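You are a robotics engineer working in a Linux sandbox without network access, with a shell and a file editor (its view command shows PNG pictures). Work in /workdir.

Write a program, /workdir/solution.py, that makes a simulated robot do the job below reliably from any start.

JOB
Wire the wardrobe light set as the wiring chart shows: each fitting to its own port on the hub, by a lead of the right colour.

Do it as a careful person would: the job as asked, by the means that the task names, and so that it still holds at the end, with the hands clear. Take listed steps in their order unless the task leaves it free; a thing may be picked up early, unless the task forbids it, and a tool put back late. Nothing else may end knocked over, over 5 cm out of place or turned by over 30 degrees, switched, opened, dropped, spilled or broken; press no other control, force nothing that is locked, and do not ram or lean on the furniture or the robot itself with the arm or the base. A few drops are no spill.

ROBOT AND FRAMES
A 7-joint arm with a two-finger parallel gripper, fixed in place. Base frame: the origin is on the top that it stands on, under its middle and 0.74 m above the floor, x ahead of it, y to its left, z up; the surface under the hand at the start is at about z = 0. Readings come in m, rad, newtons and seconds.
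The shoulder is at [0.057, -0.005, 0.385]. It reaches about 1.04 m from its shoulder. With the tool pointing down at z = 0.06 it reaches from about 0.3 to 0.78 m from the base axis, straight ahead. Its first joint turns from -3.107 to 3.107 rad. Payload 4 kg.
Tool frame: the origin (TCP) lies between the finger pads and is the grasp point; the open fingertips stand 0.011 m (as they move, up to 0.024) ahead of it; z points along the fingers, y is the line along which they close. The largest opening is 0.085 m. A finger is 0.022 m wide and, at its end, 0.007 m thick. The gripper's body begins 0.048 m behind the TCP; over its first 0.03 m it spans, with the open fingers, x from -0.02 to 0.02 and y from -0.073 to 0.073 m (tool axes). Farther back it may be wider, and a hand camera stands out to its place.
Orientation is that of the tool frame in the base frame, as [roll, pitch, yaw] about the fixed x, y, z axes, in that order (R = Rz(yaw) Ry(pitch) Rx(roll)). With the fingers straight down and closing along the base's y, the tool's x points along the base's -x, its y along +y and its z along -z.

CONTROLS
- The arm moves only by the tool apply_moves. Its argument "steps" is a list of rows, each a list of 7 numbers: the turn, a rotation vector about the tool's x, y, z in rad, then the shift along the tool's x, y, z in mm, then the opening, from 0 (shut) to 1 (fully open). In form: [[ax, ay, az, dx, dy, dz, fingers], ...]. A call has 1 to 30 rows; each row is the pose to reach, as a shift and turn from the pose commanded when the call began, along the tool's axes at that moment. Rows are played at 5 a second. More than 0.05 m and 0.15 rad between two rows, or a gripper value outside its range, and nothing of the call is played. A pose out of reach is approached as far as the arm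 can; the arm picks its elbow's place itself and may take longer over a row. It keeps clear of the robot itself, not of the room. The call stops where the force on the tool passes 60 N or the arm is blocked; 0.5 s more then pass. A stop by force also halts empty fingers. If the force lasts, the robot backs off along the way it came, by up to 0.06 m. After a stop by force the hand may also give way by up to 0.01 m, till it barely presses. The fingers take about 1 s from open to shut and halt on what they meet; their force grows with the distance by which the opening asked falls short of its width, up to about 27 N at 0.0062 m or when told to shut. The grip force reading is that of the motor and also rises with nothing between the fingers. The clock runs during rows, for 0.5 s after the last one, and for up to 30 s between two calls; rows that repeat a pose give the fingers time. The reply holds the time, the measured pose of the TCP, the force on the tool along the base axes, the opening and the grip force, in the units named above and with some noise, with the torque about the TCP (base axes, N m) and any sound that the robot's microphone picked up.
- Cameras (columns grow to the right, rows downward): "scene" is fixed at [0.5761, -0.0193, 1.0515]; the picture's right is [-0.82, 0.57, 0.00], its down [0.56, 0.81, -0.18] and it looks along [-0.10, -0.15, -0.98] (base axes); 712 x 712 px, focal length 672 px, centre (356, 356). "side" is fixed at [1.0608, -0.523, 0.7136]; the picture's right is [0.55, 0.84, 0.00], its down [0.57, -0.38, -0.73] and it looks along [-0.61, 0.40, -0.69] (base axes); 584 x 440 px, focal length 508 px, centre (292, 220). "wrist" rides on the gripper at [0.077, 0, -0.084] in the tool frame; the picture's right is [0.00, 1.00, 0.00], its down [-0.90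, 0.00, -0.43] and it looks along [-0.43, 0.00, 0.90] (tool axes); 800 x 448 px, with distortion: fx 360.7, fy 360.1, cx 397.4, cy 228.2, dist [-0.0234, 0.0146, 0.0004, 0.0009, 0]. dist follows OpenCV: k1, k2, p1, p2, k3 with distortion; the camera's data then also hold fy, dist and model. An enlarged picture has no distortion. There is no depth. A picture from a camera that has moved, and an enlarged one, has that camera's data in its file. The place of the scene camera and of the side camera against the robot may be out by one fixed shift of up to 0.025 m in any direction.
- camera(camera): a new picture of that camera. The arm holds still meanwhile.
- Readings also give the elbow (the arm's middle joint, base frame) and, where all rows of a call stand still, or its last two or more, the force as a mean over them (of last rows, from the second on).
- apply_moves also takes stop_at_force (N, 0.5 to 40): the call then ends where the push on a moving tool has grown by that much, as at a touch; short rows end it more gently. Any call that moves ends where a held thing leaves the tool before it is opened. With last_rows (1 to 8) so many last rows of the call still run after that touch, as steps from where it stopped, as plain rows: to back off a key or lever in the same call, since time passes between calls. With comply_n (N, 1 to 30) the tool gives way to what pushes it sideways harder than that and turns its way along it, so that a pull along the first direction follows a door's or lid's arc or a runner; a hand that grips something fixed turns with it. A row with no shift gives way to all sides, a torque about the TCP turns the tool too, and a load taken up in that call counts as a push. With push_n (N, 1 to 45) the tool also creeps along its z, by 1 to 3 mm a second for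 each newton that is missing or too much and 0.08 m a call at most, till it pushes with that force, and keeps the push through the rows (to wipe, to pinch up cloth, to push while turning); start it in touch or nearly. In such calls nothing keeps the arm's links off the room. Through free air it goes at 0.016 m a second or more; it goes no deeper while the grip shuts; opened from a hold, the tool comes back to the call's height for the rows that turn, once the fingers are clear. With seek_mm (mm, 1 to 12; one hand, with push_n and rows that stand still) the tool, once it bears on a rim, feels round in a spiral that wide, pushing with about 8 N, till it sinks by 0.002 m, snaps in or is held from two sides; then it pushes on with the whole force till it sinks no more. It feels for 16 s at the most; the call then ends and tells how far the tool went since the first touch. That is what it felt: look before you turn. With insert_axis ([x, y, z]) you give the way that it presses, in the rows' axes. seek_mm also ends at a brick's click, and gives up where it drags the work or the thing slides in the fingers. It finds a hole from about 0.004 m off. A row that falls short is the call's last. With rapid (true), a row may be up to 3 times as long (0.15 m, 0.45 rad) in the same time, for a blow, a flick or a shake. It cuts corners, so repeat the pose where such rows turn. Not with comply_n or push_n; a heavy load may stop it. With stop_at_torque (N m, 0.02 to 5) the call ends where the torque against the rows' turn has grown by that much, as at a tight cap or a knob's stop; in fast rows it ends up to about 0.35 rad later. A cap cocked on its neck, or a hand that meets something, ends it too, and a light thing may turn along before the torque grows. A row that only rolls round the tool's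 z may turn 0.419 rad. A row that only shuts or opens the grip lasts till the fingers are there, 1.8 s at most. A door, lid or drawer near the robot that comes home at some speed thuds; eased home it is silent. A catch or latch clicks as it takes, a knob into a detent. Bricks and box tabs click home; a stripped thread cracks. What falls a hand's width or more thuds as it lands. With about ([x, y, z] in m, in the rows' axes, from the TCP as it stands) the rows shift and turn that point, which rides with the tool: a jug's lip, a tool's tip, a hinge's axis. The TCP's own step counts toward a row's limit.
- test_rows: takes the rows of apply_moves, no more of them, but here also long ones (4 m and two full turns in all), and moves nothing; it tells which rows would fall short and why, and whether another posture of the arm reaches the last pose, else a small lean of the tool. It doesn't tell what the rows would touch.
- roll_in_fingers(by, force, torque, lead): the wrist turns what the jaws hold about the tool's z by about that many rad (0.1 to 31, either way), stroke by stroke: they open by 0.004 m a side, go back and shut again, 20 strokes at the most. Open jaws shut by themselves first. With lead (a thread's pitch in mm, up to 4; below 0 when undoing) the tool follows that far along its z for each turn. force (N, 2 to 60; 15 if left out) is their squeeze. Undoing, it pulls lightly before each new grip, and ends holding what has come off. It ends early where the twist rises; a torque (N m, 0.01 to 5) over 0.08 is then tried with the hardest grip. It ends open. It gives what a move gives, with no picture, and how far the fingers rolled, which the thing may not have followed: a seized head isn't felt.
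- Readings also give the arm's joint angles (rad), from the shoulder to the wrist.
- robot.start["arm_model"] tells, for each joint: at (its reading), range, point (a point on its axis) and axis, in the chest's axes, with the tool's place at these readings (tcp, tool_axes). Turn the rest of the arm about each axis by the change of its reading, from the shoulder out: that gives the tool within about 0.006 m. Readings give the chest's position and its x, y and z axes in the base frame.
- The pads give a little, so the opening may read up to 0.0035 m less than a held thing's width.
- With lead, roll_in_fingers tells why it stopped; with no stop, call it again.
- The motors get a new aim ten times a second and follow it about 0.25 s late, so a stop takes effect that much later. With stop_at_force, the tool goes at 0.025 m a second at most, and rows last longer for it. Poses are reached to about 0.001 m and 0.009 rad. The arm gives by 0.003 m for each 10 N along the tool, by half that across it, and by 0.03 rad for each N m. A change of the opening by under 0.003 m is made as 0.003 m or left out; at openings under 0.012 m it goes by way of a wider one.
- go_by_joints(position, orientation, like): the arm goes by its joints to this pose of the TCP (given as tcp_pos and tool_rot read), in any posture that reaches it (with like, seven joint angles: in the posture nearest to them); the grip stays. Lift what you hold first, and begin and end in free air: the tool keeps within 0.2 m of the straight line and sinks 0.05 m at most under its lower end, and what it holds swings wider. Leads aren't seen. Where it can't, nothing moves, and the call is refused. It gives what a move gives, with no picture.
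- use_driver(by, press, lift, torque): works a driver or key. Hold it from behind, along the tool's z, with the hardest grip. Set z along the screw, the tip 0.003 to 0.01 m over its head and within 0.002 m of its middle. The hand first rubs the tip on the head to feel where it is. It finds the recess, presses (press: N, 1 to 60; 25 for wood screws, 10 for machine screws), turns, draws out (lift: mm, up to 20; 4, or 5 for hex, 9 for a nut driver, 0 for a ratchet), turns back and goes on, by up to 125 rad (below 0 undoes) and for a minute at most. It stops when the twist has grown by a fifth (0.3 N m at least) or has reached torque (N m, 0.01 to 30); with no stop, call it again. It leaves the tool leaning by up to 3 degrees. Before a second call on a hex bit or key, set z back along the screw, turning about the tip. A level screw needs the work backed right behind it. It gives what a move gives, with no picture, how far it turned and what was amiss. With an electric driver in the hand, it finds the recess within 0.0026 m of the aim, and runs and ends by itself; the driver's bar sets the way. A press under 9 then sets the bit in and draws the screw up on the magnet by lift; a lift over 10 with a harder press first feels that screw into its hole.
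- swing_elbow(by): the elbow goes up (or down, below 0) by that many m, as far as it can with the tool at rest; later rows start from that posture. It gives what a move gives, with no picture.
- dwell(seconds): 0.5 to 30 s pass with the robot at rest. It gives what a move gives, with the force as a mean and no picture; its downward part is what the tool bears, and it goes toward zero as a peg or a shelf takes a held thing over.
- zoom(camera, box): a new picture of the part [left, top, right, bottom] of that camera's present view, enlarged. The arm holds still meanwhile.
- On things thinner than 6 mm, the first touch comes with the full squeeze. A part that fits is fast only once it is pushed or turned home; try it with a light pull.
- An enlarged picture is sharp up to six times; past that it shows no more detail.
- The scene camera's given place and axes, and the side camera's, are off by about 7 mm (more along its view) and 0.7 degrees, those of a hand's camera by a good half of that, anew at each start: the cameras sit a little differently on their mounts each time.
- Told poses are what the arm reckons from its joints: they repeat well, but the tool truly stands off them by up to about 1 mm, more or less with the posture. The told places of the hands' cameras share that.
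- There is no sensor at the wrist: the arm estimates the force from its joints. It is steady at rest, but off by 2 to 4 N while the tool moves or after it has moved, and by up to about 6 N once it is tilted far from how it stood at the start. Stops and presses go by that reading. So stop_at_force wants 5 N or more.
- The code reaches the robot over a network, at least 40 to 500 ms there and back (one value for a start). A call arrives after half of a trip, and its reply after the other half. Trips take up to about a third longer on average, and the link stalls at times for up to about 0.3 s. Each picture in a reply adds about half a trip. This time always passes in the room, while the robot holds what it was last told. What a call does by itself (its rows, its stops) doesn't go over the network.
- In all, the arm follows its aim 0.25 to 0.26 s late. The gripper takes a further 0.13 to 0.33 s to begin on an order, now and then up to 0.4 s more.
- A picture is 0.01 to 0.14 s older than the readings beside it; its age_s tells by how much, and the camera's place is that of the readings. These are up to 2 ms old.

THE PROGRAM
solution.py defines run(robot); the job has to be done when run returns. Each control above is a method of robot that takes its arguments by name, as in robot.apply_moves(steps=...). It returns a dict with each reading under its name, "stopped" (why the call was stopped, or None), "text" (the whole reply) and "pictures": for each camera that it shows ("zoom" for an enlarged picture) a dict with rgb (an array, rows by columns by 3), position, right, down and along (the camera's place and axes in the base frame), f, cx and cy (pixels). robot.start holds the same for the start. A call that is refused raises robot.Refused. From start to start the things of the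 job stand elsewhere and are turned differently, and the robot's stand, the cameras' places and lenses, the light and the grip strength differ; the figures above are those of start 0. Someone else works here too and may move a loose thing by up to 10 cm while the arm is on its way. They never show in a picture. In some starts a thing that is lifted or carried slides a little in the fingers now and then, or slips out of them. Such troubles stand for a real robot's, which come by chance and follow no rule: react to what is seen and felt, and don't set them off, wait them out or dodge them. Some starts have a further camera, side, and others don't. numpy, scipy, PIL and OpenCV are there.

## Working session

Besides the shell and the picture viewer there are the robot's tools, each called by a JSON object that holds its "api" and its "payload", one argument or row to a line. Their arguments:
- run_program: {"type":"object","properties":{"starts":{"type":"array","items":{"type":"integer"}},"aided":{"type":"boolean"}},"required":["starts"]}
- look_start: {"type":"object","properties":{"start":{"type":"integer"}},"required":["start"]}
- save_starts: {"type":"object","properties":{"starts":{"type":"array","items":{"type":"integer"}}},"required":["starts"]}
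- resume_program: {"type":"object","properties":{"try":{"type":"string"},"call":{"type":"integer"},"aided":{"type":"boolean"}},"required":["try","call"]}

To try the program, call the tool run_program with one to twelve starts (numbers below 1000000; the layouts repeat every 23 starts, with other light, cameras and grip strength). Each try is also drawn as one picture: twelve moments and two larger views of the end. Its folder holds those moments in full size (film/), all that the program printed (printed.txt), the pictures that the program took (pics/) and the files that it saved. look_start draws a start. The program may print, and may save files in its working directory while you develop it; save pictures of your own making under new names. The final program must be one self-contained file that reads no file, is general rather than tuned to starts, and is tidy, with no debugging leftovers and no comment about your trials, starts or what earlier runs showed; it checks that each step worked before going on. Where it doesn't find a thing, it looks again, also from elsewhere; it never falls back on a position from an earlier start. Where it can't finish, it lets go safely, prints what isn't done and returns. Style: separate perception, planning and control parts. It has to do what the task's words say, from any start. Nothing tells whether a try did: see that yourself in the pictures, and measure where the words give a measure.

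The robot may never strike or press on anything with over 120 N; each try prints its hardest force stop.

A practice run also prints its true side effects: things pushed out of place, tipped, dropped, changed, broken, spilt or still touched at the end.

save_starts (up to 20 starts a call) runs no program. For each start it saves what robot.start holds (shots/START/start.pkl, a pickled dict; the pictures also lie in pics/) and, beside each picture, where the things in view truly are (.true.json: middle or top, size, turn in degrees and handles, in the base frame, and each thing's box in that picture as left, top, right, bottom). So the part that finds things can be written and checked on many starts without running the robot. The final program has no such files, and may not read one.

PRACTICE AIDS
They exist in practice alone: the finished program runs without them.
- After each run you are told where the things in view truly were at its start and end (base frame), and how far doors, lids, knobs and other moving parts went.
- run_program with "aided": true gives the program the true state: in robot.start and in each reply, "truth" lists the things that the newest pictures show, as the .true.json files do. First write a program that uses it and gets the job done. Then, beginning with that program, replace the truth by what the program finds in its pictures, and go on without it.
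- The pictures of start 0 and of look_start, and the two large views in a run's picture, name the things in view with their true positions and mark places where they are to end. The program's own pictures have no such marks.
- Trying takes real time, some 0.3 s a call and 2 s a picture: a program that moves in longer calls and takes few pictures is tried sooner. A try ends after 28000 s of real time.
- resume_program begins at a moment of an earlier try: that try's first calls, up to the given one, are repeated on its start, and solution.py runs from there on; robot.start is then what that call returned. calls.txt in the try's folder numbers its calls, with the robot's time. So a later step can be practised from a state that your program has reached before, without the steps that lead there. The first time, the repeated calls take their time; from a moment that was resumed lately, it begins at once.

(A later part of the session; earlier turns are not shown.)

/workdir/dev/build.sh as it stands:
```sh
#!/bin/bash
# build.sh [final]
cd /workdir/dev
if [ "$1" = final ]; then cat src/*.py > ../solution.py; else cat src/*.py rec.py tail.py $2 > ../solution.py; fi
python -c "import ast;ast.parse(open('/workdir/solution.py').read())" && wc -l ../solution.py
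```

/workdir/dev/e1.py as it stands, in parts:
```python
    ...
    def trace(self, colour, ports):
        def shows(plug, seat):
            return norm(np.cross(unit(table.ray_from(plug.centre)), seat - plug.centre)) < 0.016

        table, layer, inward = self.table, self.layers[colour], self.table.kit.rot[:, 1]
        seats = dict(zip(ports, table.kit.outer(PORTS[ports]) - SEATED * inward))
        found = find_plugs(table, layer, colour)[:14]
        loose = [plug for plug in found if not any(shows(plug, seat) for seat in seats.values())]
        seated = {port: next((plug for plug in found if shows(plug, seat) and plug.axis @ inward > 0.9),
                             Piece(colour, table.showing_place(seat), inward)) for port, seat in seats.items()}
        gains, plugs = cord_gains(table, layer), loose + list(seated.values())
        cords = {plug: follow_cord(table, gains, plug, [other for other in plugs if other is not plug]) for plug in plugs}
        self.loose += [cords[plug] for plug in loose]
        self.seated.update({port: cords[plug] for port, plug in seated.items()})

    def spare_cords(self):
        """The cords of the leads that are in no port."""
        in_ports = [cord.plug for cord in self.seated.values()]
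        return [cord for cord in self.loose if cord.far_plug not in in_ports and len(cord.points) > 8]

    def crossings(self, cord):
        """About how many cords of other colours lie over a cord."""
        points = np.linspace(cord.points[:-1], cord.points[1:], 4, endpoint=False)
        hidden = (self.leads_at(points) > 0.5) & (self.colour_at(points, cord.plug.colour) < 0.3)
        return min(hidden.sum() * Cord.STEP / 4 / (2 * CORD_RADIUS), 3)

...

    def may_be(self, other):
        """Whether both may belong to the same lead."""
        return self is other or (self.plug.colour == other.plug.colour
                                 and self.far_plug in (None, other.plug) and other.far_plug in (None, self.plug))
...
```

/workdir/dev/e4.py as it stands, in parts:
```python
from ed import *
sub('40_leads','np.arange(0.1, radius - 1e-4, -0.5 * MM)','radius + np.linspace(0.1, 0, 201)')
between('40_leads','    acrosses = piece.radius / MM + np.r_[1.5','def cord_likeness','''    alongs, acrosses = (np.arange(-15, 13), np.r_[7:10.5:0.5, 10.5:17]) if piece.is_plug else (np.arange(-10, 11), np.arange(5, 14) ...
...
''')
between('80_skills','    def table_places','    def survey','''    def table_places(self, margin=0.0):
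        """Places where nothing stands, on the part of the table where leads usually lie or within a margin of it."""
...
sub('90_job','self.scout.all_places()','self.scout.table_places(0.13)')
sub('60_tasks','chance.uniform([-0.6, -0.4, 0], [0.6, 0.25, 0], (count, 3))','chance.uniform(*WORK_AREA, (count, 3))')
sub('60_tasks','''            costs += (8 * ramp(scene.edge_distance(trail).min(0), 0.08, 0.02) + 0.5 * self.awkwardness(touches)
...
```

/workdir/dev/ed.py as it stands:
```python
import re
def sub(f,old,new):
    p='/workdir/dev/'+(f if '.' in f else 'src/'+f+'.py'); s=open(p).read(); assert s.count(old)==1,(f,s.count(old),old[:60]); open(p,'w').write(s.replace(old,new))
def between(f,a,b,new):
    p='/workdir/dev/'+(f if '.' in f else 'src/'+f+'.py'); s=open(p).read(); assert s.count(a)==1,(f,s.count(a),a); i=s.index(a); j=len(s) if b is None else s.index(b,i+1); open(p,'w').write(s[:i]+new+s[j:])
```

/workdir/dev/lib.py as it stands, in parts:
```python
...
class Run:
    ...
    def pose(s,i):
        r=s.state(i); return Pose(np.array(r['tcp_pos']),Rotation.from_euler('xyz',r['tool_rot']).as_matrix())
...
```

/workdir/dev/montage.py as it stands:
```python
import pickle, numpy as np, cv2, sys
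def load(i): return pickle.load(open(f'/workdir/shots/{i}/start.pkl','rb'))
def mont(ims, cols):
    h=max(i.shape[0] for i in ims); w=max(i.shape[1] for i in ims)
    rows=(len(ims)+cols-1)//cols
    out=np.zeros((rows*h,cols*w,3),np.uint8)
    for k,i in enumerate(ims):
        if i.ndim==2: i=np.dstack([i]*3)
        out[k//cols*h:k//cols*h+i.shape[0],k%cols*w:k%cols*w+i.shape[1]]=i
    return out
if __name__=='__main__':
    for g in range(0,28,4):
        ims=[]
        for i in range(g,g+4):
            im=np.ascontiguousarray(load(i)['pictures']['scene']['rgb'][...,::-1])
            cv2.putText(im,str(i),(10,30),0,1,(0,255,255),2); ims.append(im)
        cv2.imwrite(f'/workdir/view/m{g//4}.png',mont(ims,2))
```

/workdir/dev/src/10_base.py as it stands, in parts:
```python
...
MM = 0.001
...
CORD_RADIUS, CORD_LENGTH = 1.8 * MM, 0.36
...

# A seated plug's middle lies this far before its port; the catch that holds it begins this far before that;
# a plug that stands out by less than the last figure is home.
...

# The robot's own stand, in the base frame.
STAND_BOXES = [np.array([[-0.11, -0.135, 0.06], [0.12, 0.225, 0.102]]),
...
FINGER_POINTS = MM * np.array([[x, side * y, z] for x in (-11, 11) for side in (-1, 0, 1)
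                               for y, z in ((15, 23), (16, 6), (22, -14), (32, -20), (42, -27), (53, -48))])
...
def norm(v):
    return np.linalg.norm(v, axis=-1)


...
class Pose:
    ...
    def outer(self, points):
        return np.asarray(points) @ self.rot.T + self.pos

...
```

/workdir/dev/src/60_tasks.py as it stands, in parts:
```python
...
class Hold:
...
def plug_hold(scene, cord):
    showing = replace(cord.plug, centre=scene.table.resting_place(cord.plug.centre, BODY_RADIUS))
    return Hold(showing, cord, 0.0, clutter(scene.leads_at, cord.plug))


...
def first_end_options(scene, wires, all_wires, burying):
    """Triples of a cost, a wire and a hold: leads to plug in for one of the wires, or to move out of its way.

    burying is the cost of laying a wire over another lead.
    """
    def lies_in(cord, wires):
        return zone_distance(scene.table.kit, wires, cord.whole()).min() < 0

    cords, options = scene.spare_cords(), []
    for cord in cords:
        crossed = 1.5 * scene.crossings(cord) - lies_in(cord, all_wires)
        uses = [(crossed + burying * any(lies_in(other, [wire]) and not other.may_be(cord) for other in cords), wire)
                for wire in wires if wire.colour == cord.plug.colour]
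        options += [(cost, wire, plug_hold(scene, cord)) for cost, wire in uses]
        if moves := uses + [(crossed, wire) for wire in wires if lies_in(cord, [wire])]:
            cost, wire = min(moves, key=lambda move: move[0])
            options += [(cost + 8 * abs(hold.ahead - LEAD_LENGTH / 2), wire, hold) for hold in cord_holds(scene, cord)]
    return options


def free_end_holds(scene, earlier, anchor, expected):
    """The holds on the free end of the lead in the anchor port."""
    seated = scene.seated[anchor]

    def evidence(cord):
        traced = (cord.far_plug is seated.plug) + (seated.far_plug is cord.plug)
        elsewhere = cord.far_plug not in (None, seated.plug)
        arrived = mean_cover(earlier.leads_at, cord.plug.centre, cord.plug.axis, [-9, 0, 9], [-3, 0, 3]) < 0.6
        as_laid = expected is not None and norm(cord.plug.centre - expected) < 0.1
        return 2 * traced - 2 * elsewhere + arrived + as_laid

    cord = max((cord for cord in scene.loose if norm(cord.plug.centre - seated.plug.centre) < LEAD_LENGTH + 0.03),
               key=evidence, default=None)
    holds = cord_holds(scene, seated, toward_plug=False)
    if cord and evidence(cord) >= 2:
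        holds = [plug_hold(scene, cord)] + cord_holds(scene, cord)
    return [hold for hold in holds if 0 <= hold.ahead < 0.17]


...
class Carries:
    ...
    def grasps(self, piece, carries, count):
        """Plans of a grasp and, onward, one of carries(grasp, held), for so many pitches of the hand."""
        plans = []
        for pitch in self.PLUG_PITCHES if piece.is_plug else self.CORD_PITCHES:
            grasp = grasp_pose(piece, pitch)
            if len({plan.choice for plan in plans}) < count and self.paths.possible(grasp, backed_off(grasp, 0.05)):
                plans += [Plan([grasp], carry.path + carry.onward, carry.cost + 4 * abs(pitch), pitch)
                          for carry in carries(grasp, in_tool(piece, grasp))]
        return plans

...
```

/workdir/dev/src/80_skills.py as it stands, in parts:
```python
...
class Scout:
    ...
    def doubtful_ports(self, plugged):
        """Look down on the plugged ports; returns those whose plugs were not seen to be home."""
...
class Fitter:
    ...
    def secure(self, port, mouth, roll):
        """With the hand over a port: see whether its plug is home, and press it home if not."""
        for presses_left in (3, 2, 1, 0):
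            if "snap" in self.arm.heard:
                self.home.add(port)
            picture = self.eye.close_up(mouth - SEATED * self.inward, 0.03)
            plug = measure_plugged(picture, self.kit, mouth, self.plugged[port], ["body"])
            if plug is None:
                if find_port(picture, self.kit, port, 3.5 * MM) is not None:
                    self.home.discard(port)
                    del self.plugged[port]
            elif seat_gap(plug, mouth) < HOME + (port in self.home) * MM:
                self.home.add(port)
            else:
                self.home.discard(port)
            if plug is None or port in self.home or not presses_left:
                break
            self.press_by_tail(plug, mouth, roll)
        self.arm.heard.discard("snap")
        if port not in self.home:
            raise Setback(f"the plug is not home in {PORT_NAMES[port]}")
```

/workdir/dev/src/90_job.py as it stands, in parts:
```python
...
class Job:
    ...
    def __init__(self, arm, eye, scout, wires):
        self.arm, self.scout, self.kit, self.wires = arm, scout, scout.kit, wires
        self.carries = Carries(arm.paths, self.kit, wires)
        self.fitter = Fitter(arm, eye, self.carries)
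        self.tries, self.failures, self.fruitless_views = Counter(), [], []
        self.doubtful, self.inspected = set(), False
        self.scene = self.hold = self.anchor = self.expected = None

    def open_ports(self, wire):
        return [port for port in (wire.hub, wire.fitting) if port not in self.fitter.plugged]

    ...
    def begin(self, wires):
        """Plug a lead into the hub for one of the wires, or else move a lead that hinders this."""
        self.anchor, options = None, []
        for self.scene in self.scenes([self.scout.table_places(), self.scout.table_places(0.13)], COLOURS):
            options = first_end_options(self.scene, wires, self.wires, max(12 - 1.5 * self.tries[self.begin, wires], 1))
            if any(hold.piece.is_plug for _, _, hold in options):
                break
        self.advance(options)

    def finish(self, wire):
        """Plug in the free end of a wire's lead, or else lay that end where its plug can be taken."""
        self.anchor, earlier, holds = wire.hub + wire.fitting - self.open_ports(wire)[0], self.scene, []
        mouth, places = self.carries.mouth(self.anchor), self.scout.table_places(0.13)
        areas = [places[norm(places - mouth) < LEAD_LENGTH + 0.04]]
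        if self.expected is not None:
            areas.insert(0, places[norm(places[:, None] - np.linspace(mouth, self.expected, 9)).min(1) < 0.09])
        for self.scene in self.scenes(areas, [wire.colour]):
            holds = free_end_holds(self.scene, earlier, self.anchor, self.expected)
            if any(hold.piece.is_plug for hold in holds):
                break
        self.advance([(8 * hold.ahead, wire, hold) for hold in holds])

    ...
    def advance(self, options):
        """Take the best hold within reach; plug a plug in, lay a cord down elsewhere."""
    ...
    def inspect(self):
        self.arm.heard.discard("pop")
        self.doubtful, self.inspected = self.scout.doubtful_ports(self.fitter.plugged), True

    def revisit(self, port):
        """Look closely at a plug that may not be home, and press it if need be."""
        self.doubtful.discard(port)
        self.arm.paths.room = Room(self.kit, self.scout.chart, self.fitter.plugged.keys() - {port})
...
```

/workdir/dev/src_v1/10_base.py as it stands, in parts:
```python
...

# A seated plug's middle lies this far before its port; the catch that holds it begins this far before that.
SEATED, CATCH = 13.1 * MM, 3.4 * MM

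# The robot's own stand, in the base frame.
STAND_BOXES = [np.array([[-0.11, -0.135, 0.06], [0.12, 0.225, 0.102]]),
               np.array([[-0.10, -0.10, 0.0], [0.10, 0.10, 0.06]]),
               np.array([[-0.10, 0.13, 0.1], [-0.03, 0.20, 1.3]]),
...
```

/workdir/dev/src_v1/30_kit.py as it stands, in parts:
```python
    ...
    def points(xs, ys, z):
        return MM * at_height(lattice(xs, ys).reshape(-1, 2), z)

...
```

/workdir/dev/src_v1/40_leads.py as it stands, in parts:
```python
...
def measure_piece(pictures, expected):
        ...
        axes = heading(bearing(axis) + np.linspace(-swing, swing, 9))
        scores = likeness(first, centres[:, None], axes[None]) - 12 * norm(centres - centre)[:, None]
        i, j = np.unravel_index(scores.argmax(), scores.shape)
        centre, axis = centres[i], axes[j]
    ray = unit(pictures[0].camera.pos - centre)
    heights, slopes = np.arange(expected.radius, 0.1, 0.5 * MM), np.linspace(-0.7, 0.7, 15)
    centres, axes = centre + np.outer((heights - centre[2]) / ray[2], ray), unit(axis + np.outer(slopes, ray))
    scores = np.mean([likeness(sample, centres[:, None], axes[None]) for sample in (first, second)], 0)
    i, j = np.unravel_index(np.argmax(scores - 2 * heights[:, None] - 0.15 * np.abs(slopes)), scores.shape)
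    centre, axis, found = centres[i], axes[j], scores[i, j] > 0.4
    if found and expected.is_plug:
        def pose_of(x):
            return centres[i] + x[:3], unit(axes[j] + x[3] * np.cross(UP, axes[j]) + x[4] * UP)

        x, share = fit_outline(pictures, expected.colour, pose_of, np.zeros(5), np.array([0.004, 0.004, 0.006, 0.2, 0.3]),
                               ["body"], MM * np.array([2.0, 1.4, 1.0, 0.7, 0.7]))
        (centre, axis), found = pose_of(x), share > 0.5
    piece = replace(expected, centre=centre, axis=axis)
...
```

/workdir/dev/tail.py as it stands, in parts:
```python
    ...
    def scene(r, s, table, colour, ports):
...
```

```bash
cd /workdir; cat > dev/brief.sh <<'E'
#!/bin/bash
# anomalies of runs
for d in /workdir/runs/$1*; do echo "== $(basename $d) $(tail -1 $d/log.txt)"; grep -B${2:-1} -E "SETBACK|TAIL|HEARD|STOP|touch|revisit|Trace|Error" $d/log.txt | grep -vE "^--|(begin|finish|fetch) SETBACK the" | cut -c1-${3:-170}; done
E
chmod +x dev/brief.sh; dev/brief.sh 014; cut -c1-200 runs/014_start3/log.txt | grep -v "calib\|line_up\|took\|piece.*True" | head -70
```

```text
== 014_start1 [608 1213s] END
[323 643s] piece blue False [ 0.2645 -0.1951  0.0018] moved [0.1 0.3 0. ] axis [ 0.9734 -0.2292  0.    ] clutter 0.00
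[330 652s] take SETBACK the fingers shut to 1.6 mm
== 014_start3 [680 1430s] END
[87 208s] piece blue False [-0.0903 -0.2887  0.0018] moved [ 0.  0. -0.] axis [ 0.7176  0.5911 -0.3682] clutter 0.00
[91 212s] take SETBACK the fingers shut to 0.0 mm
[114 250s] piece blue False [-0.0987 -0.3011  0.0018] moved [ 0.9 -0.2  0. ] axis [ 0.291   0.9054 -0.3092] clutter 0.00
[121 257s] take SETBACK the fingers shut to 0.0 mm
[207 428s] scene 1 w258,-64:352 w435,54:352 w399,28:352
[208 431s] call SETBACK go_by_joints was refused: it found no way there; nothing moved
[538 1097s] scene 5 r-300,-70:176?
[538 1097s] finish SETBACK no lead that is needed can be reached
[611 1269s] gap [] 4.7 [0.008 0.023]
[611 1269s] touch [-2.8 -0.3 17.8]
[676 1426s] gap ['body'] 1.2 [-0.008 -0.037]
[676 1426s] DID revisit [0, 1, 2, 3, 4, 5, 6, 7, 8, 9, 10, 11] {9}
[678 1429s] gap ['body'] 1.6 [ 0.002 -0.04 ]
[678 1429s] DID revisit [0, 1, 2, 3, 4, 5, 6, 7, 8, 9, 10, 11] 
== 014_start5 [692 1406s] END
[262 529s] piece red False [0.0224 0.6708 0.0018] moved [-0.6 -0.   0. ] axis [-0.0332  0.856  -0.5159] clutter 0.00
[269 536s] take SETBACK the fingers shut to 0.0 mm
[500 1023s] piece white False [0.2133 0.7354 0.0018] moved [0. 0. 0.] axis [ 0.7738 -0.5161  0.3673] clutter 0.00
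[507 1031s] take SETBACK the fingers shut to 0.0 mm
[527 1068s] piece white False [0.2035 0.7559 0.0028] moved [ 0.2 -0.5  1. ] axis [ 0.1335  0.9224 -0.3624] clutter 0.00
[534 1075s] take SETBACK the fingers shut to 0.0 mm
[3 4s] kit [ 0.252 -0.1    0.   ] 0.94
[6 11s] kit [ 0.241 -0.111  0.   ] 0.74
[20 42s] chart [-0.0516  0.1674  0.    ] 0.86
[20 42s] read None
[21 48s] chart [-0.0684  0.1458 -0.    ] 0.56
[21 48s] read None
[23 57s] chart [-0.0516  0.1674  0.    ] 0.90
[23 57s] read None
[24 64s] chart [-0.0692  0.1562 -0.    ] 0.62
[24 64s] read None
[27 76s] chart [-0.05   0.169 -0.   ] 0.96
[27 77s] read 1b 3w 0r 5w 2b 4w
[46 114s] scene 6 r-159,-7:368 r-197,-30:368 b-342,-74:368 b-383,-88:368 b259,36:364 b298,57:368 w397,30:356 w434,54:360 w215,-13:356 w-262,47:360 w-299,71:360 w173,-24:356
[47 127s] posture True [-0.23  0.52 -1.32  1.45 -2.64 -1.55 -0.05]
[51 131s] piece white False [0.3789 0.1783 0.0018] moved [ 0.2 -0.2  0. ] axis [0.6111 0.7916 0.    ] clutter 0.00
[62 157s] DID begin [] 
[81 192s] scene 5 r-160,-9:364 r-197,-32:364 b-384,-89:364 b-348,-77:364 b296,60:372 b258,38:376 w432,56:360 w-425,-163:360 w-507,-162:360 w395,32:360 w212,-7:364 w172,-22:364
[83 204s] posture True [-2.13  0.18  0.    1.58 -0.1   1.61 -0.39]
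[87 208s] piece blue False [-0.0903 -0.2887  0.0018] moved [ 0.  0. -0.] axis [ 0.7176  0.5911 -0.3682] clutter 0.00
[91 212s] take SETBACK the fingers shut to 0.0 mm
[91 212s] fetch SETBACK the fingers shut to 0.0 mm
[91 212s] begin SETBACK the fingers shut to 0.0 mm
[110 242s] scene 5 r-197,-31:368 r-160,-8:364 b260,35:368 b297,58:368 b-383,-89:364 b-347,-77:364 w395,30:360 w432,55:360 w215,-12:360 w-424,-165:364 w173,-24:360 w-506,-164:360
[114 250s] piece blue False [-0.0987 -0.3011  0.0018] moved [ 0.9 -0.2  0. ] axis [ 0.291   0.9054 -0.3092] clutter 0.00
[121 257s] take SETBACK the fingers shut to 0.0 mm
[121 257s] fetch SETBACK the fingers shut to 0.0 mm
[121 257s] begin SETBACK the fingers shut to 0.0 mm
[140 288s] scene 5 r-197,-31:368 r-159,-9:364 b305,48:364 b257,41:364 b-383,-89:364 b-347,-77:364 w215,-12:356 w396,29:360 w432,55:360 w173,-25:356 w-424,-164:360 w-506,-165:360
[142 297s] posture True [-0.27 -0.44  1.37  1.74  0.44  1.5   1.33]
[146 301s] piece blue False [-0.0645 -0.2915  0.0018] moved [-0.1 -0.3 -0. ] axis [-0.974   0.2264  0.    ] clutter 0.00
[157 328s] DID begin [] 
[175 361s] scene 5 r-198,-31:364 r-159,-7:364 b-383,-88:364 b-348,-76:364 b321,-177:364 b373,-129:364 w397,30:360 w433,55:360 w172,-22:360 w-425,-164:364 w-507,-164:364 w215,-10:360
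[177 375s] posture True [-2.33  0.46 -1.61  1.66 -2.66 -1.62  0.16]
[191 402s] held [-4.2  0.  19.7] 0.125 -> [-4.  -0.9 19.8] 0.118
[196 413s] wiggle None [-0.2 -0.3  0.7] F [-1.3 -9.   6. ]
[197 414s] gap [] 3.3 [-0.015  0.035]
[201 420s] press 0.0109 [-0.5, 2.1, 0.4] F[-2, -10, 6] s0 | [-0.4, 3.4, 0.4] F[0, -13, 5] s0 | [-0.5, 5.3, 0.4] F[0, -17, 5] s1 | [-0.4, 5.2, 0.4] F[0, 1, 3] s1
[204 423s] gap ['body'] -0.7 [ 0.007 -0.011]
[204 423s] DID begin [4] 
[207 428s] scene 1 w258,-64:352 w435,54:352 w399,28:352
[208 431s] call SETBACK go_by_joints was refused: it found no way there; nothing moved
[208 431s] posture False [-0.19 -0.58  1.18  1.8   0.41  1.57  1.43]
[209 438s] posture True [-0.19 -0.58  1.18  1.8   0.41  1.57  1.43]
[222 464s] held [-3.1 -0.  18.7] -0.000 -> [-3.6 -0.7 18.4] 0.053
[227 477s] wiggle None [ 0.  -0.4  1.1] F [ -1.7 -12.7   2.9]
[228 478s] gap [] 3.2 [0.003 0.01 ]
[231 482s] press 0.0109 [0.4, 2.7, 0.2] F[-2, -13, -1] s0 | [-0.0, 4.2, 0.3] F[-1, -20, -1] s1 | [-0.1, 4.3, 0.4] F[-1, -1, -1] s1
[234 485s] gap ['body'] -1.0 [-0.003 -0.011]
[234 485s] DID finish [4, 11] 
[247 509s] posture True [ 0.7   0.22  0.    1.54 -0.24  1.52 -0.94]
[250 515s] scene 5 r-159,-8:364 r-197,-31:364 b-383,-88:364 b-347,-76:364 b374,-129:364 b322,-177:364 w398,29:360 w434,54:360 w-425,-164:364 w-507,-164:364
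[252 524s] posture True [-0.5   0.42  2.09  1.84 -0.36  1.52 -1.1 ]
[267 559s] held [-2.2 -0.  19.5] -0.008 -> [-1.9 -0.9 19.8] -0.016
[272 571s] wiggle None [0.  1.5 0.3] F [ 0.1 -8.5  3.5]
[273 572s] gap [] 0.6 [-0.019  0.034]
[275 577s] press 0.0109 [-0.2, 2.2, 0.7] F[1, -11, 2] s1 | [-0.0, 2.1, 0.7] F[-4, 1, 3] s1
[278 580s] gap ['body'] -0.7 [-0.005  0.005]
[278 580s] DID begin [2, 4, 11] 
[284 589s] scene 2 b305,-29:368
[298 615s] held [-3.4  0.  19.4] 0.001 -> [-3.5 -0.8 19.4] 0.023
[303 627s] wiggle None [ 0.3 -0.1  0.2] F [ -3.2 -11.1   1.8]
[304 628s] gap [] 2.8 [0.001 0.035]
[307 632s] press 0.0109 [0.1, 1.4, 0.9] F[-3, -12, 1] s0 | [0.1, 4.8, 0.7] F[-4, -14, 3] s1 | [0.1, 4.7, 0.7] F[-1, -2, 2] s1
[310 635s] gap ['body'] -0.7 [-0.008 -0.008]
[310 635s] DID finish [2, 4, 10, 11] 
[323 660s] scene 4 r-161,-8:368 r-198,-32:368 b-383,-88:364 b-347,-76:364 w431,55:360 w395,29:360 w-424,-164:364 w-507,-164:364 w258,75:344x1.1
[328 669s] piece red False [0.32   0.0523 0.0038] moved [ 0.1 -0.7  2. ] axis [ 0.9678 -0.2321  0.0972] clutter 0.00
[336 698s] DID begin [2, 4, 10, 11] 
[352 726s] scene 5 r-451,-266:364 r-413,24:368 b-383,-89:364 b-348,-77:364 w432,54:360 w395,29:360 w-424,-165:364x2.5 w-508,-166:364x3.0
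[367 760s] held [-3.6  0.  19.4] 0.121 -> [-3.5 -0.3 19.4] 0.188
```

View /workdir/runs/014_start3/film.png

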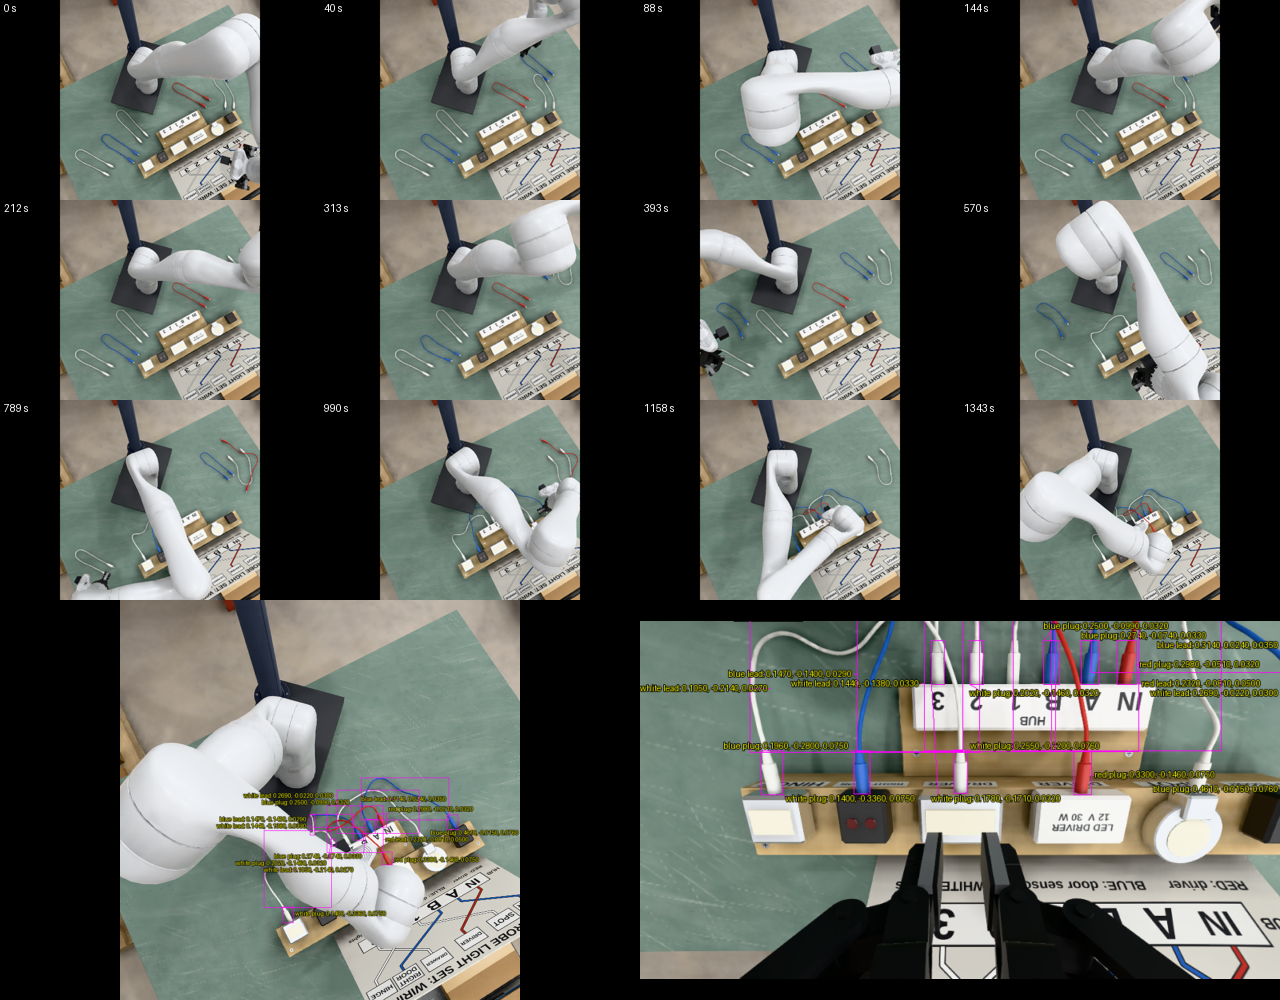

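```bash
cd /workdir; for s in 1 3 5; do grep calib runs/014_start$s/log.txt | tail -1;  grep line_up runs/014_start$s/log.txt | sed 's/.*line_up//' | tr -s ' ' | tr '\n' ';'; echo; grep "gap \['body" runs/014_start$s/log.txt | awk '{printf "%s ",$5}'; echo;  grep "press " runs/014_start$s/log.txt | sed -E 's/.* F\[[-0-9]+, ([-0-9]+), [-0-9]+\] s. \| [^|]*$/\1/' | cut -c1-12| tr '\n' ' '; echo; done; sed -n '/^\[49[0-9] /,/^\[56[0-9] /p' runs/014_start3/log.txt | cut -c1-150; ls runs/014_start3/map* | sed 's/.*map_//' | tr '\n' ' '; cat > dev/maps.py <<'E'
import sys,glob,cv2,numpy as np
from montage import mont
d=glob.glob('/workdir/runs/'+sys.argv[1])[0]; ims=[]
for n in sys.argv[2:]:
    im=cv2.resize(cv2.imread(f'{d}/map_{int(n):04d}.jpg')[100:800,100:1340],None,fx=.55,fy=.55,interpolation=cv2.INTER_AREA); cv2.putText(im,n,(5,20),0,.7,(0,255,255),2); ims.append(im)
cv2.imwrite('/workdir/view/m.png',mont(ims,min(2,len(ims))))
E
cd dev; python maps.py 014_start3 352 538 521 560 2>&1 | tail -1
```

```text
[15 24s] calib 5 8 [0.4613 0.1908 0.0003] [-3.0208  2.5882  1.7857 -1.1101 -0.6492  4.9131] 0.03
 1 roll 0.00 hole [-0.2 0.2 0.3]; SPOT roll -0.08 hole [-0.5 0.1 0.2]; A roll 0.00 hole [-0.4 -0. -0. ]; LEFT DOOR roll -0.32 hole [-0.5 0.1 0.3]; 2 roll 0.00 hole [-0.4 0.2 0.3]; HINGE roll 0.00 hole [0.1 0.2 0.3]; B roll 0.00 hole [-0.2 -0. -0. ]; RIGHT DOOR roll 0.00 hole [-0. 0.1 0.1]; 3 roll 0.00 hole [-0.1 -0. -0. ]; DRAWER roll 0.00 hole [-0.2 -0. 0. ]; IN roll 0.00 hole [-0.3 -0. -0. ]; DRIVER roll 0.00 hole [-0.3 -0. 0. ];
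-0.9 -0.7 -1.4 -1.4 -0.5 -0.3 -0.8 -1.0 -0.5 0.7 0.5 -0.8 0.8 -0.2 0.0 -0.2 -0.1 0.9 -0.3 -0.5 0.3 -0.3 -0.1 -0.5 -0.2 
-15 -21 -10 -20 -12 -18 -20 -26 -11 -16 -12 -8 
[17 31s] calib 5 8 [ 0.2477 -0.1213  0.0002] [-0.1275  1.1918  1.0623 -2.1073  1.0981 -2.6847] 0.04
 2 roll 0.48 hole [ 0.4 -0.7 -0.5]; HINGE roll 0.00 hole [ 0.3 -0.5 -0.5]; B roll 0.48 hole [ 0.7 -0.7 -0.4]; RIGHT DOOR roll 0.00 hole [-0.1 -0.8 -0.8]; 1 roll 0.48 hole [ 0.2 -0.8 -0.7]; SPOT roll 0.00 hole [ 0. -1. -0.8]; A roll 0.40 hole [ 0.2 -0.4 -0.3]; LEFT DOOR roll 0.00 hole [ 0.1 -0.6 -0.6]; IN roll 0.16 hole [-0.2 -0.5 -0.4]; DRIVER roll 0.00 hole [ 0. -0.3 -0.3]; 3 roll -0.40 hole [-0.4 -0.6 -0.3]; 3 roll -0.40 hole [-0.6 -1. -0.5]; DRAWER roll 0.00 hole [-0.1 -0.8 -0.7];
-0.7 -1.0 -0.7 -0.7 -0.2 0.5 -0.5 -1.4 -0.5 -0.6 -0.8 0.8 0.4 0.5 0.5 0.4 0.6 0.6 0.4 1.6 1.2 0.4 0.3 1.0 -0.0 0.9 1.8 1.8 1.2 1.6 
-17 -20 -11 -14 -10 -12 -10 -17 -17 -16 -19 -12 
[14 23s] calib 5 10 [0.3101 0.4391 0.0001] [-1.3305 -6.442  -2.6823  3.1371 -0.4028 -3.1911] 0.05
 1 roll 0.00 hole [-0.3 -0.3 -0.3]; SPOT roll 0.00 hole [-0.2 -0.3 -0.3]; B roll 0.00 hole [-0.4 -0.3 -0.3]; RIGHT DOOR roll 0.00 hole [-0.3 -0.5 -0.5]; 2 roll 0.00 hole [-0. 0. 0.]; HINGE roll 0.00 hole [-0.3 -0.5 -0.4]; A roll 0.00 hole [-0.5 -0.3 -0.3]; LEFT DOOR roll -0.16 hole [-0.6 -0.5 -0.4]; IN roll 0.00 hole [-0.2 -0.3 -0.3]; DRIVER roll 0.00 hole [-0.5 -0.3 -0.3]; 3 roll 0.00 hole [-0.5 -0.3 -0.3]; DRAWER roll 0.00 hole [ 0.5 -0.3 -0.3];
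-0.6 -0.9 -0.6 -1.3 1.3 -1.1 -1.0 -1.6 -0.9 -0.9 -0.8 -0.6 -0.2 -0.2 -0.2 -0.1 0.9 -0.1 -0.1 -0.3 -0.0 1.0 -0.8 -1.0 -0.7 0.8 
-17 -16 -19 -17 -16 -18 -10 -15 -18 -12 -20 -13 
[493 1010s] scene 5 r-451,-266:368 r-413,25:364 w-426,-164:364x2.8 w-508,-165:364x2.5
[498 1019s] piece red True [0.5574 0.153  0.0055] moved [ 0.1 -0.3  0. ] axis [-0.0804 -0.9968 -0.0036] clutter 0.00
[505 1026s] took pitch 0.12 gap 0.0109 [-3.4 -0.  19.5] z 0.0253 [1.  2.8 0.3] cost 3.2
[508 1045s] held [-3.4 -0.  19.5] 0.118 -> [-3.2 -0.1 19.6] 0.131
[508 1045s] line_up IN roll 0.16 hole [-0.2 -0.5 -0.4]
[513 1059s] wiggle None [-0.2 -1.7  0.4] F [ -1.6 -11.5   5. ]
[514 1060s] gap [] 4.6 [-0.004  0.016]
[518 1066s] press 0.0109 [-0.4, 1.0, 0.3] F[-1, -13, 5] s0 | [-0.2, 1.6, 0.5] F[-2, -17, 8] s0 | [-0.4, 5.6, 0.1] F[-2, -17, 8] s1 | [-0.4, 5.7, 0.1] 
[521 1069s] gap ['body'] -0.5 [-0.     0.012]
[521 1069s] DID begin [0, 1, 2, 3, 4, 6, 7, 10, 11] 
[524 1074s] scene 1 r-300,-70:176?
[538 1097s] scene 5 r-300,-70:176?
[538 1097s] finish SETBACK no lead that is needed can be reached
[542 1102s] scene 1 r-298,-72:364
[547 1109s] piece red True [0.4091 0.1411 0.0053] moved [ 1.1  0.  -0.2] axis [0.9888 0.1423 0.0461] clutter 0.00
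[554 1116s] took pitch -0.00 gap 0.0109 [-3.3  0.  19.7] z 0.0248 [1.5 1.2 4.3] cost 2.5
[556 1125s] held [-3.3  0.  19.7] -0.003 -> [-3.9 -0.6 19.4] -0.014
[556 1125s] line_up DRIVER roll 0.00 hole [ 0.  -0.3 -0.3]
[561 1139s] wiggle None [ 0.1 -0.9  0.4] F [ -1.4 -14.    4.9]
0046.jpg 0081.jpg 0110.jpg 0140.jpg 0175.jpg 0207.jpg 0250.jpg 0284.jpg 0323.jpg 0352.jpg 0380.jpg 0421.jpg 0451.jpg 0493.jpg 0524.jpg 0538.jpg 0542.jpg 0589.jpg 0630.jpg TypeError: 'NoneType' object is not subscriptable
```

```bash
cd /workdir/dev; python maps.py 014_start3 175 352 207 323 538 542
```

```text
(no output)
```

View /workdir/view/m.png

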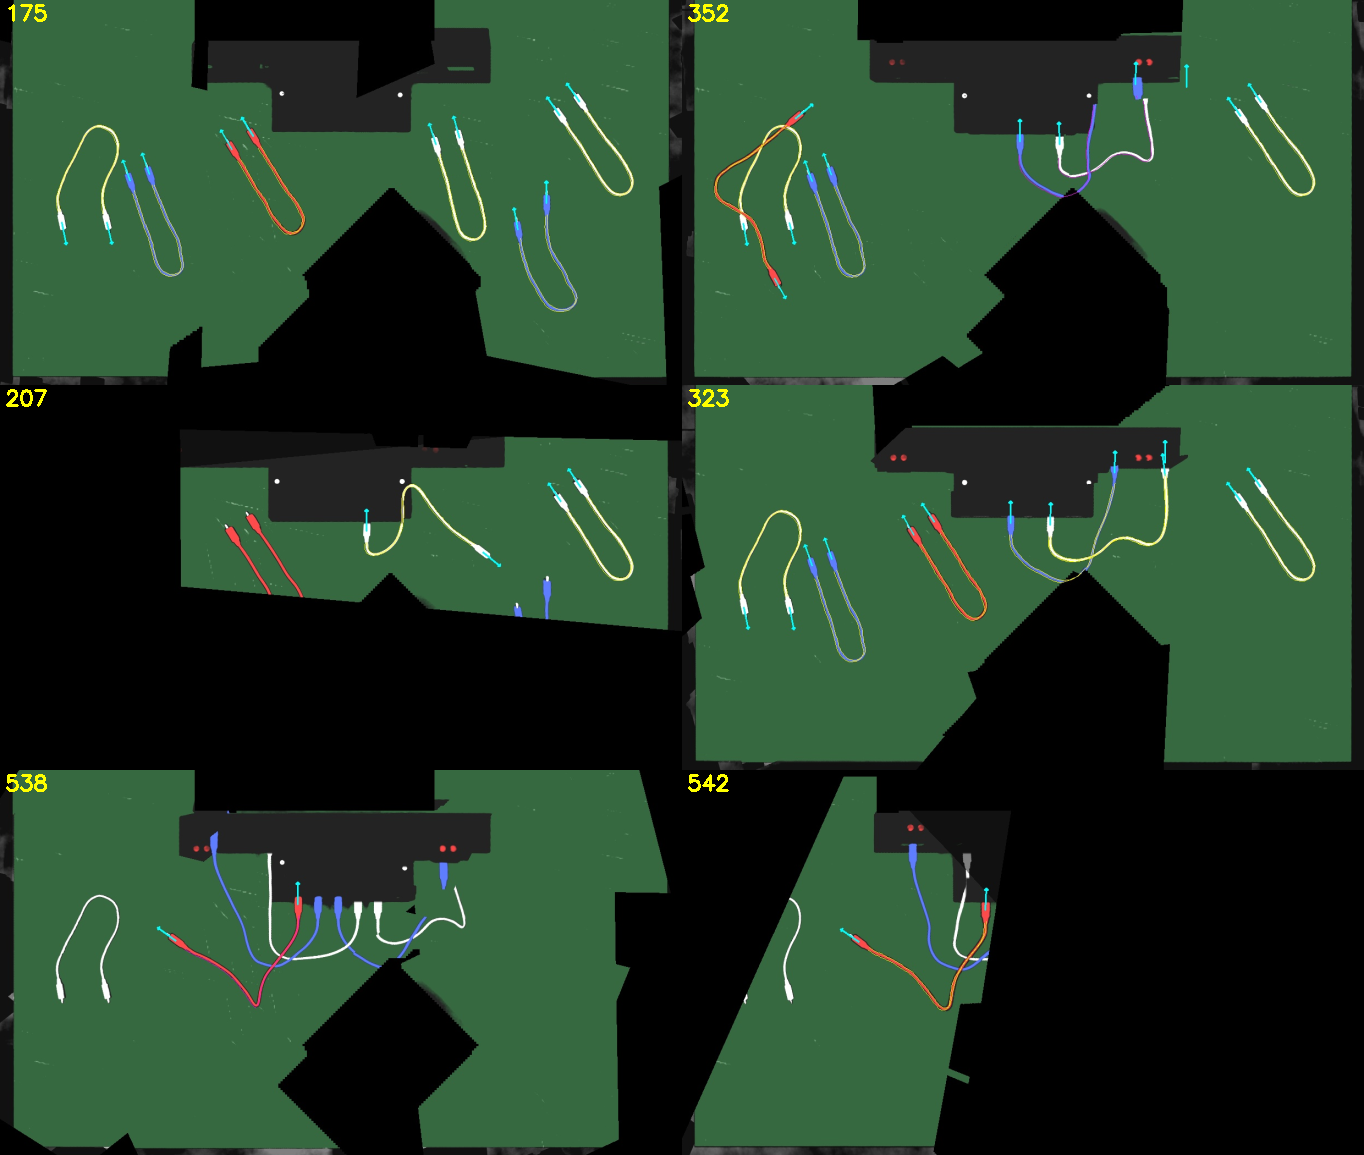

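```bash
cd /workdir/dev; cat > t8.py <<'E'
from lib import *
for s in (1,3,5):
  R=Run(f'014_start{s}')
  for i,(n,k,r) in enumerate(R.L):
    if 'stop_at_force' in k and k['steps'][0][6]<.2:
        p=R.pose(i+1); print(s,i,'tip %.1f'%(1000*p.outer(FINGER_POINTS)[:,2].min()),'tilt %.2f'%np.arccos(-p.rot[2,2]),r['wrist_force'],R.L[i+1][2]['wrist_force'],R.L[i+1][2]['finger_gap'])
E
python t8.py; cat > e5.py <<'E'
from ed import *
sub('40_leads','''    i, j = np.unravel_index(np.argmax(scores - 2 * heights[:, None] - 0.15 * np.abs(slopes)), scores.shape)
''','''    sunk = np.abs(axes[:, 2]) * (0.012 if expected.is_plug else 0.03) > heights[:, None] - expected.radius + MM
    i, j = np.unravel_index(np.argmax(scores - 2 * heights[:, None] - 0.15 * np.abs(slopes) - sunk), scores.shape)
''')
sub('40_leads','''        self.loose += [cords[plug] for plug in loose]
''','''        for first, second in itertools.combinations(cords.values(), 2):
            first.join(second)
        self.loose += [cords[plug] for plug in loose]
''')
sub('40_leads','''    def may_be(self''','''    def join(self, other):
        """Make whole cords of two stretches that end together, as at a kink."""
        misfit = abs((len(self.points) + len(other.points)) * self.STEP - CORD_LENGTH)
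        if not self.far_plug and not other.far_plug and norm(self.points[-1] - other.points[-1]) < 0.035 and misfit < 0.07:
            self.points = np.vstack([self.points, other.points[::-1]])
            other.points, self.far_plug, other.far_plug = self.points[::-1], other.plug, self.plug

    def may_be(self''')
sub('60_tasks','return 2 * traced - 2 * elsewhere + arrived + as_laid','return 2 * traced - 2 * elsewhere + arrived + as_laid + 0.5 * (len(cord.points) > 15)')
sub('60_tasks','evidence(cord) >= 2','evidence(cord) > 1')
between('60_tasks','    cords, options = scene.spare_cords(), []','            cost, wire = min(moves','''    def hindering(wire, besides):
        return [cord.plug.colour for cord in cords if lies_in(cord, [wire]) and not cord.may_be(besides)]

    cords, options = scene.spare_cords(), []
    for cord in cords:
        crossed = 1.5 * scene.crossings(cord) - lies_in(cord, all_wires)
        uses = [(crossed + burying * any(hindering(wire, cord)), wire) for wire in wires if wire.colour == cord.plug.colour]
        clearings = [(crossed + bool(uses) + 0.5 * sum(colour != wire.colour for colour in hindering(wire, cord)), wire)
                     for wire in wires if lies_in(cord, [wire])]
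        options += [(cost, wire, plug_hold(scene, cord)) for cost, wire in uses]
        if moves := uses + clearings:
''')
sub('90_job','''        self.anchor, earlier, holds = wire.hub + wire.fitting - self.open_ports(wire)[0], self.scene, []
''','''        self.anchor, holds = wire.hub + wire.fitting - self.open_ports(wire)[0], []
''')
sub('90_job','free_end_holds(self.scene, earlier,','free_end_holds(self.scene, self.earlier,')
sub('90_job','''                break
        self.advance(options)''','''                break
        self.earlier = self.scene
        self.advance(options)''')
sub('90_job','self.scene = self.hold =','self.scene = self.earlier = self.hold =')
sub('90_job','''        self.arm.heard.discard("pop")
        self.doubtful, self.inspected = self.scout.doubtful_ports(self.fitter.plugged), True
''','''        self.doubtful, self.inspected = self.scout.doubtful_ports(self.fitter.plugged), True
        if "pop" in self.arm.heard:
            self.arm.heard.remove("pop")
            self.fitter.home -= self.doubtful
''')
sub('80_skills','HOME + (port in self.home) * MM:','(NEARLY_HOME if port in self.home or presses_left < 2 else HOME):')
between('10_base',"# A seated plug's middle","# The robot's own","""# A seated plug's middle lies this far before its port; the catch that holds it begins this far before that.
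SEATED, CATCH = 13.1 * MM, 3.4 * MM
# How far a plug that is home may seem to stand out, by sight alone and once it has snapped or been pressed hard.
HOME, NEARLY_HOME = 1.2 * MM, 2.3 * MM

""")
E
python e5.py
```

```text
1 45 tip 1.8 tilt 0.00 [-2.1, 1.5, 5.2] [0.1, 0.2, 4.3] 0.0028
1 222 tip 2.6 tilt 0.00 [0.6, 0.9, 2.9] [0.6, 1.1, 2.9] 0.0028
1 329 tip 1.5 tilt 0.25 [-0.4, 2.0, 6.3] [0.2, 2.5, 5.4] 0.0016
1 360 tip 1.6 tilt 0.25 [0.4, 1.2, 5.6] [-0.5, 1.9, 5.8] 0.0023
3 57 tip 1.1 tilt 0.00 [-0.6, 2.4, 5.7] [0.4, 2.1, 5.1] 0.0026
3 90 tip 4.6 tilt 0.12 [0.6, 1.5, 1.9] [0.4, 1.6, 1.7] 0.0
3 120 tip 3.2 tilt 0.19 [1.1, -0.1, 1.5] [1.1, 0.0, 1.7] 0.0
3 152 tip 1.2 tilt 0.00 [1.4, 1.8, 2.9] [1.7, 2.4, 3.6] 0.0026
3 330 tip 2.9 tilt 0.15 [2.0, 1.6, 0.3] [2.3, 1.5, 0.5] 0.0023
5 268 tip 4.1 tilt 0.04 [0.3, 0.9, 0.5] [0.5, 1.0, 0.8] 0.0
5 299 tip 1.2 tilt 0.00 [-0.1, -2.1, 3.3] [-1.3, -1.5, 3.2] 0.0027
5 331 tip 1.1 tilt 0.25 [-2.2, -1.4, 4.4] [-2.8, -0.5, 3.6] 0.0023
5 506 tip 3.5 tilt 0.38 [-0.5, -0.1, 0.9] [-0.5, -0.1, 0.9] 0.0
5 533 tip 4.0 tilt 0.39 [-1.9, -1.7, 0.8] [-1.6, -1.0, 0.4] 0.0
5 564 tip 1.0 tilt 0.50 [-2.8, -0.3, 0.5] [-2.3, -0.3, 1.3] 0.0023
5 595 tip 1.8 tilt 0.01 [-0.9, -0.7, 1.7] [-1.0, -0.8, 1.7] 0.0027
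```

```bash
cd /workdir/dev; python - <<'E'
from ed import *
sub('60_tasks','carry.cost + 4 * abs(pitch), pitch)','carry.cost + 5 * abs(pitch), pitch)')
E
python t10.py | head -7; ./build.sh
```

```text
2.5676655769348145 [('red', np.float64(0.0)), ('red', np.float64(0.0)), ('blue', np.float64(0.0)), ('blue', np.float64(0.0)), ('blue', np.float64(0.0)), ('blue', np.float64(0.0)), ('white', np.float64(2.2)), ('white', np.float64(2.2)), ('white', np.float64(0.0)), ('white', np.float64(0.0)), ('white', np.float64(0.0)), ('white', np.float64(0.0))]
0.21365046501159668 334
-1.0 SPOT to 1 (white) False red [-0.026 -0.24   0.002] 0.01
-1.0 SPOT to 1 (white) False red [-0.029 -0.241  0.002] 0.0
-1.0 HINGE to 2 (white) True white [ 0.234 -0.062  0.005] 0.0
-1.0 HINGE to 2 (white) False white [ 0.161 -0.234  0.002] 0.0
-1.0 HINGE to 2 (white) True white [ 0.191 -0.053  0.005] 0.0
2164 ../solution.py
```

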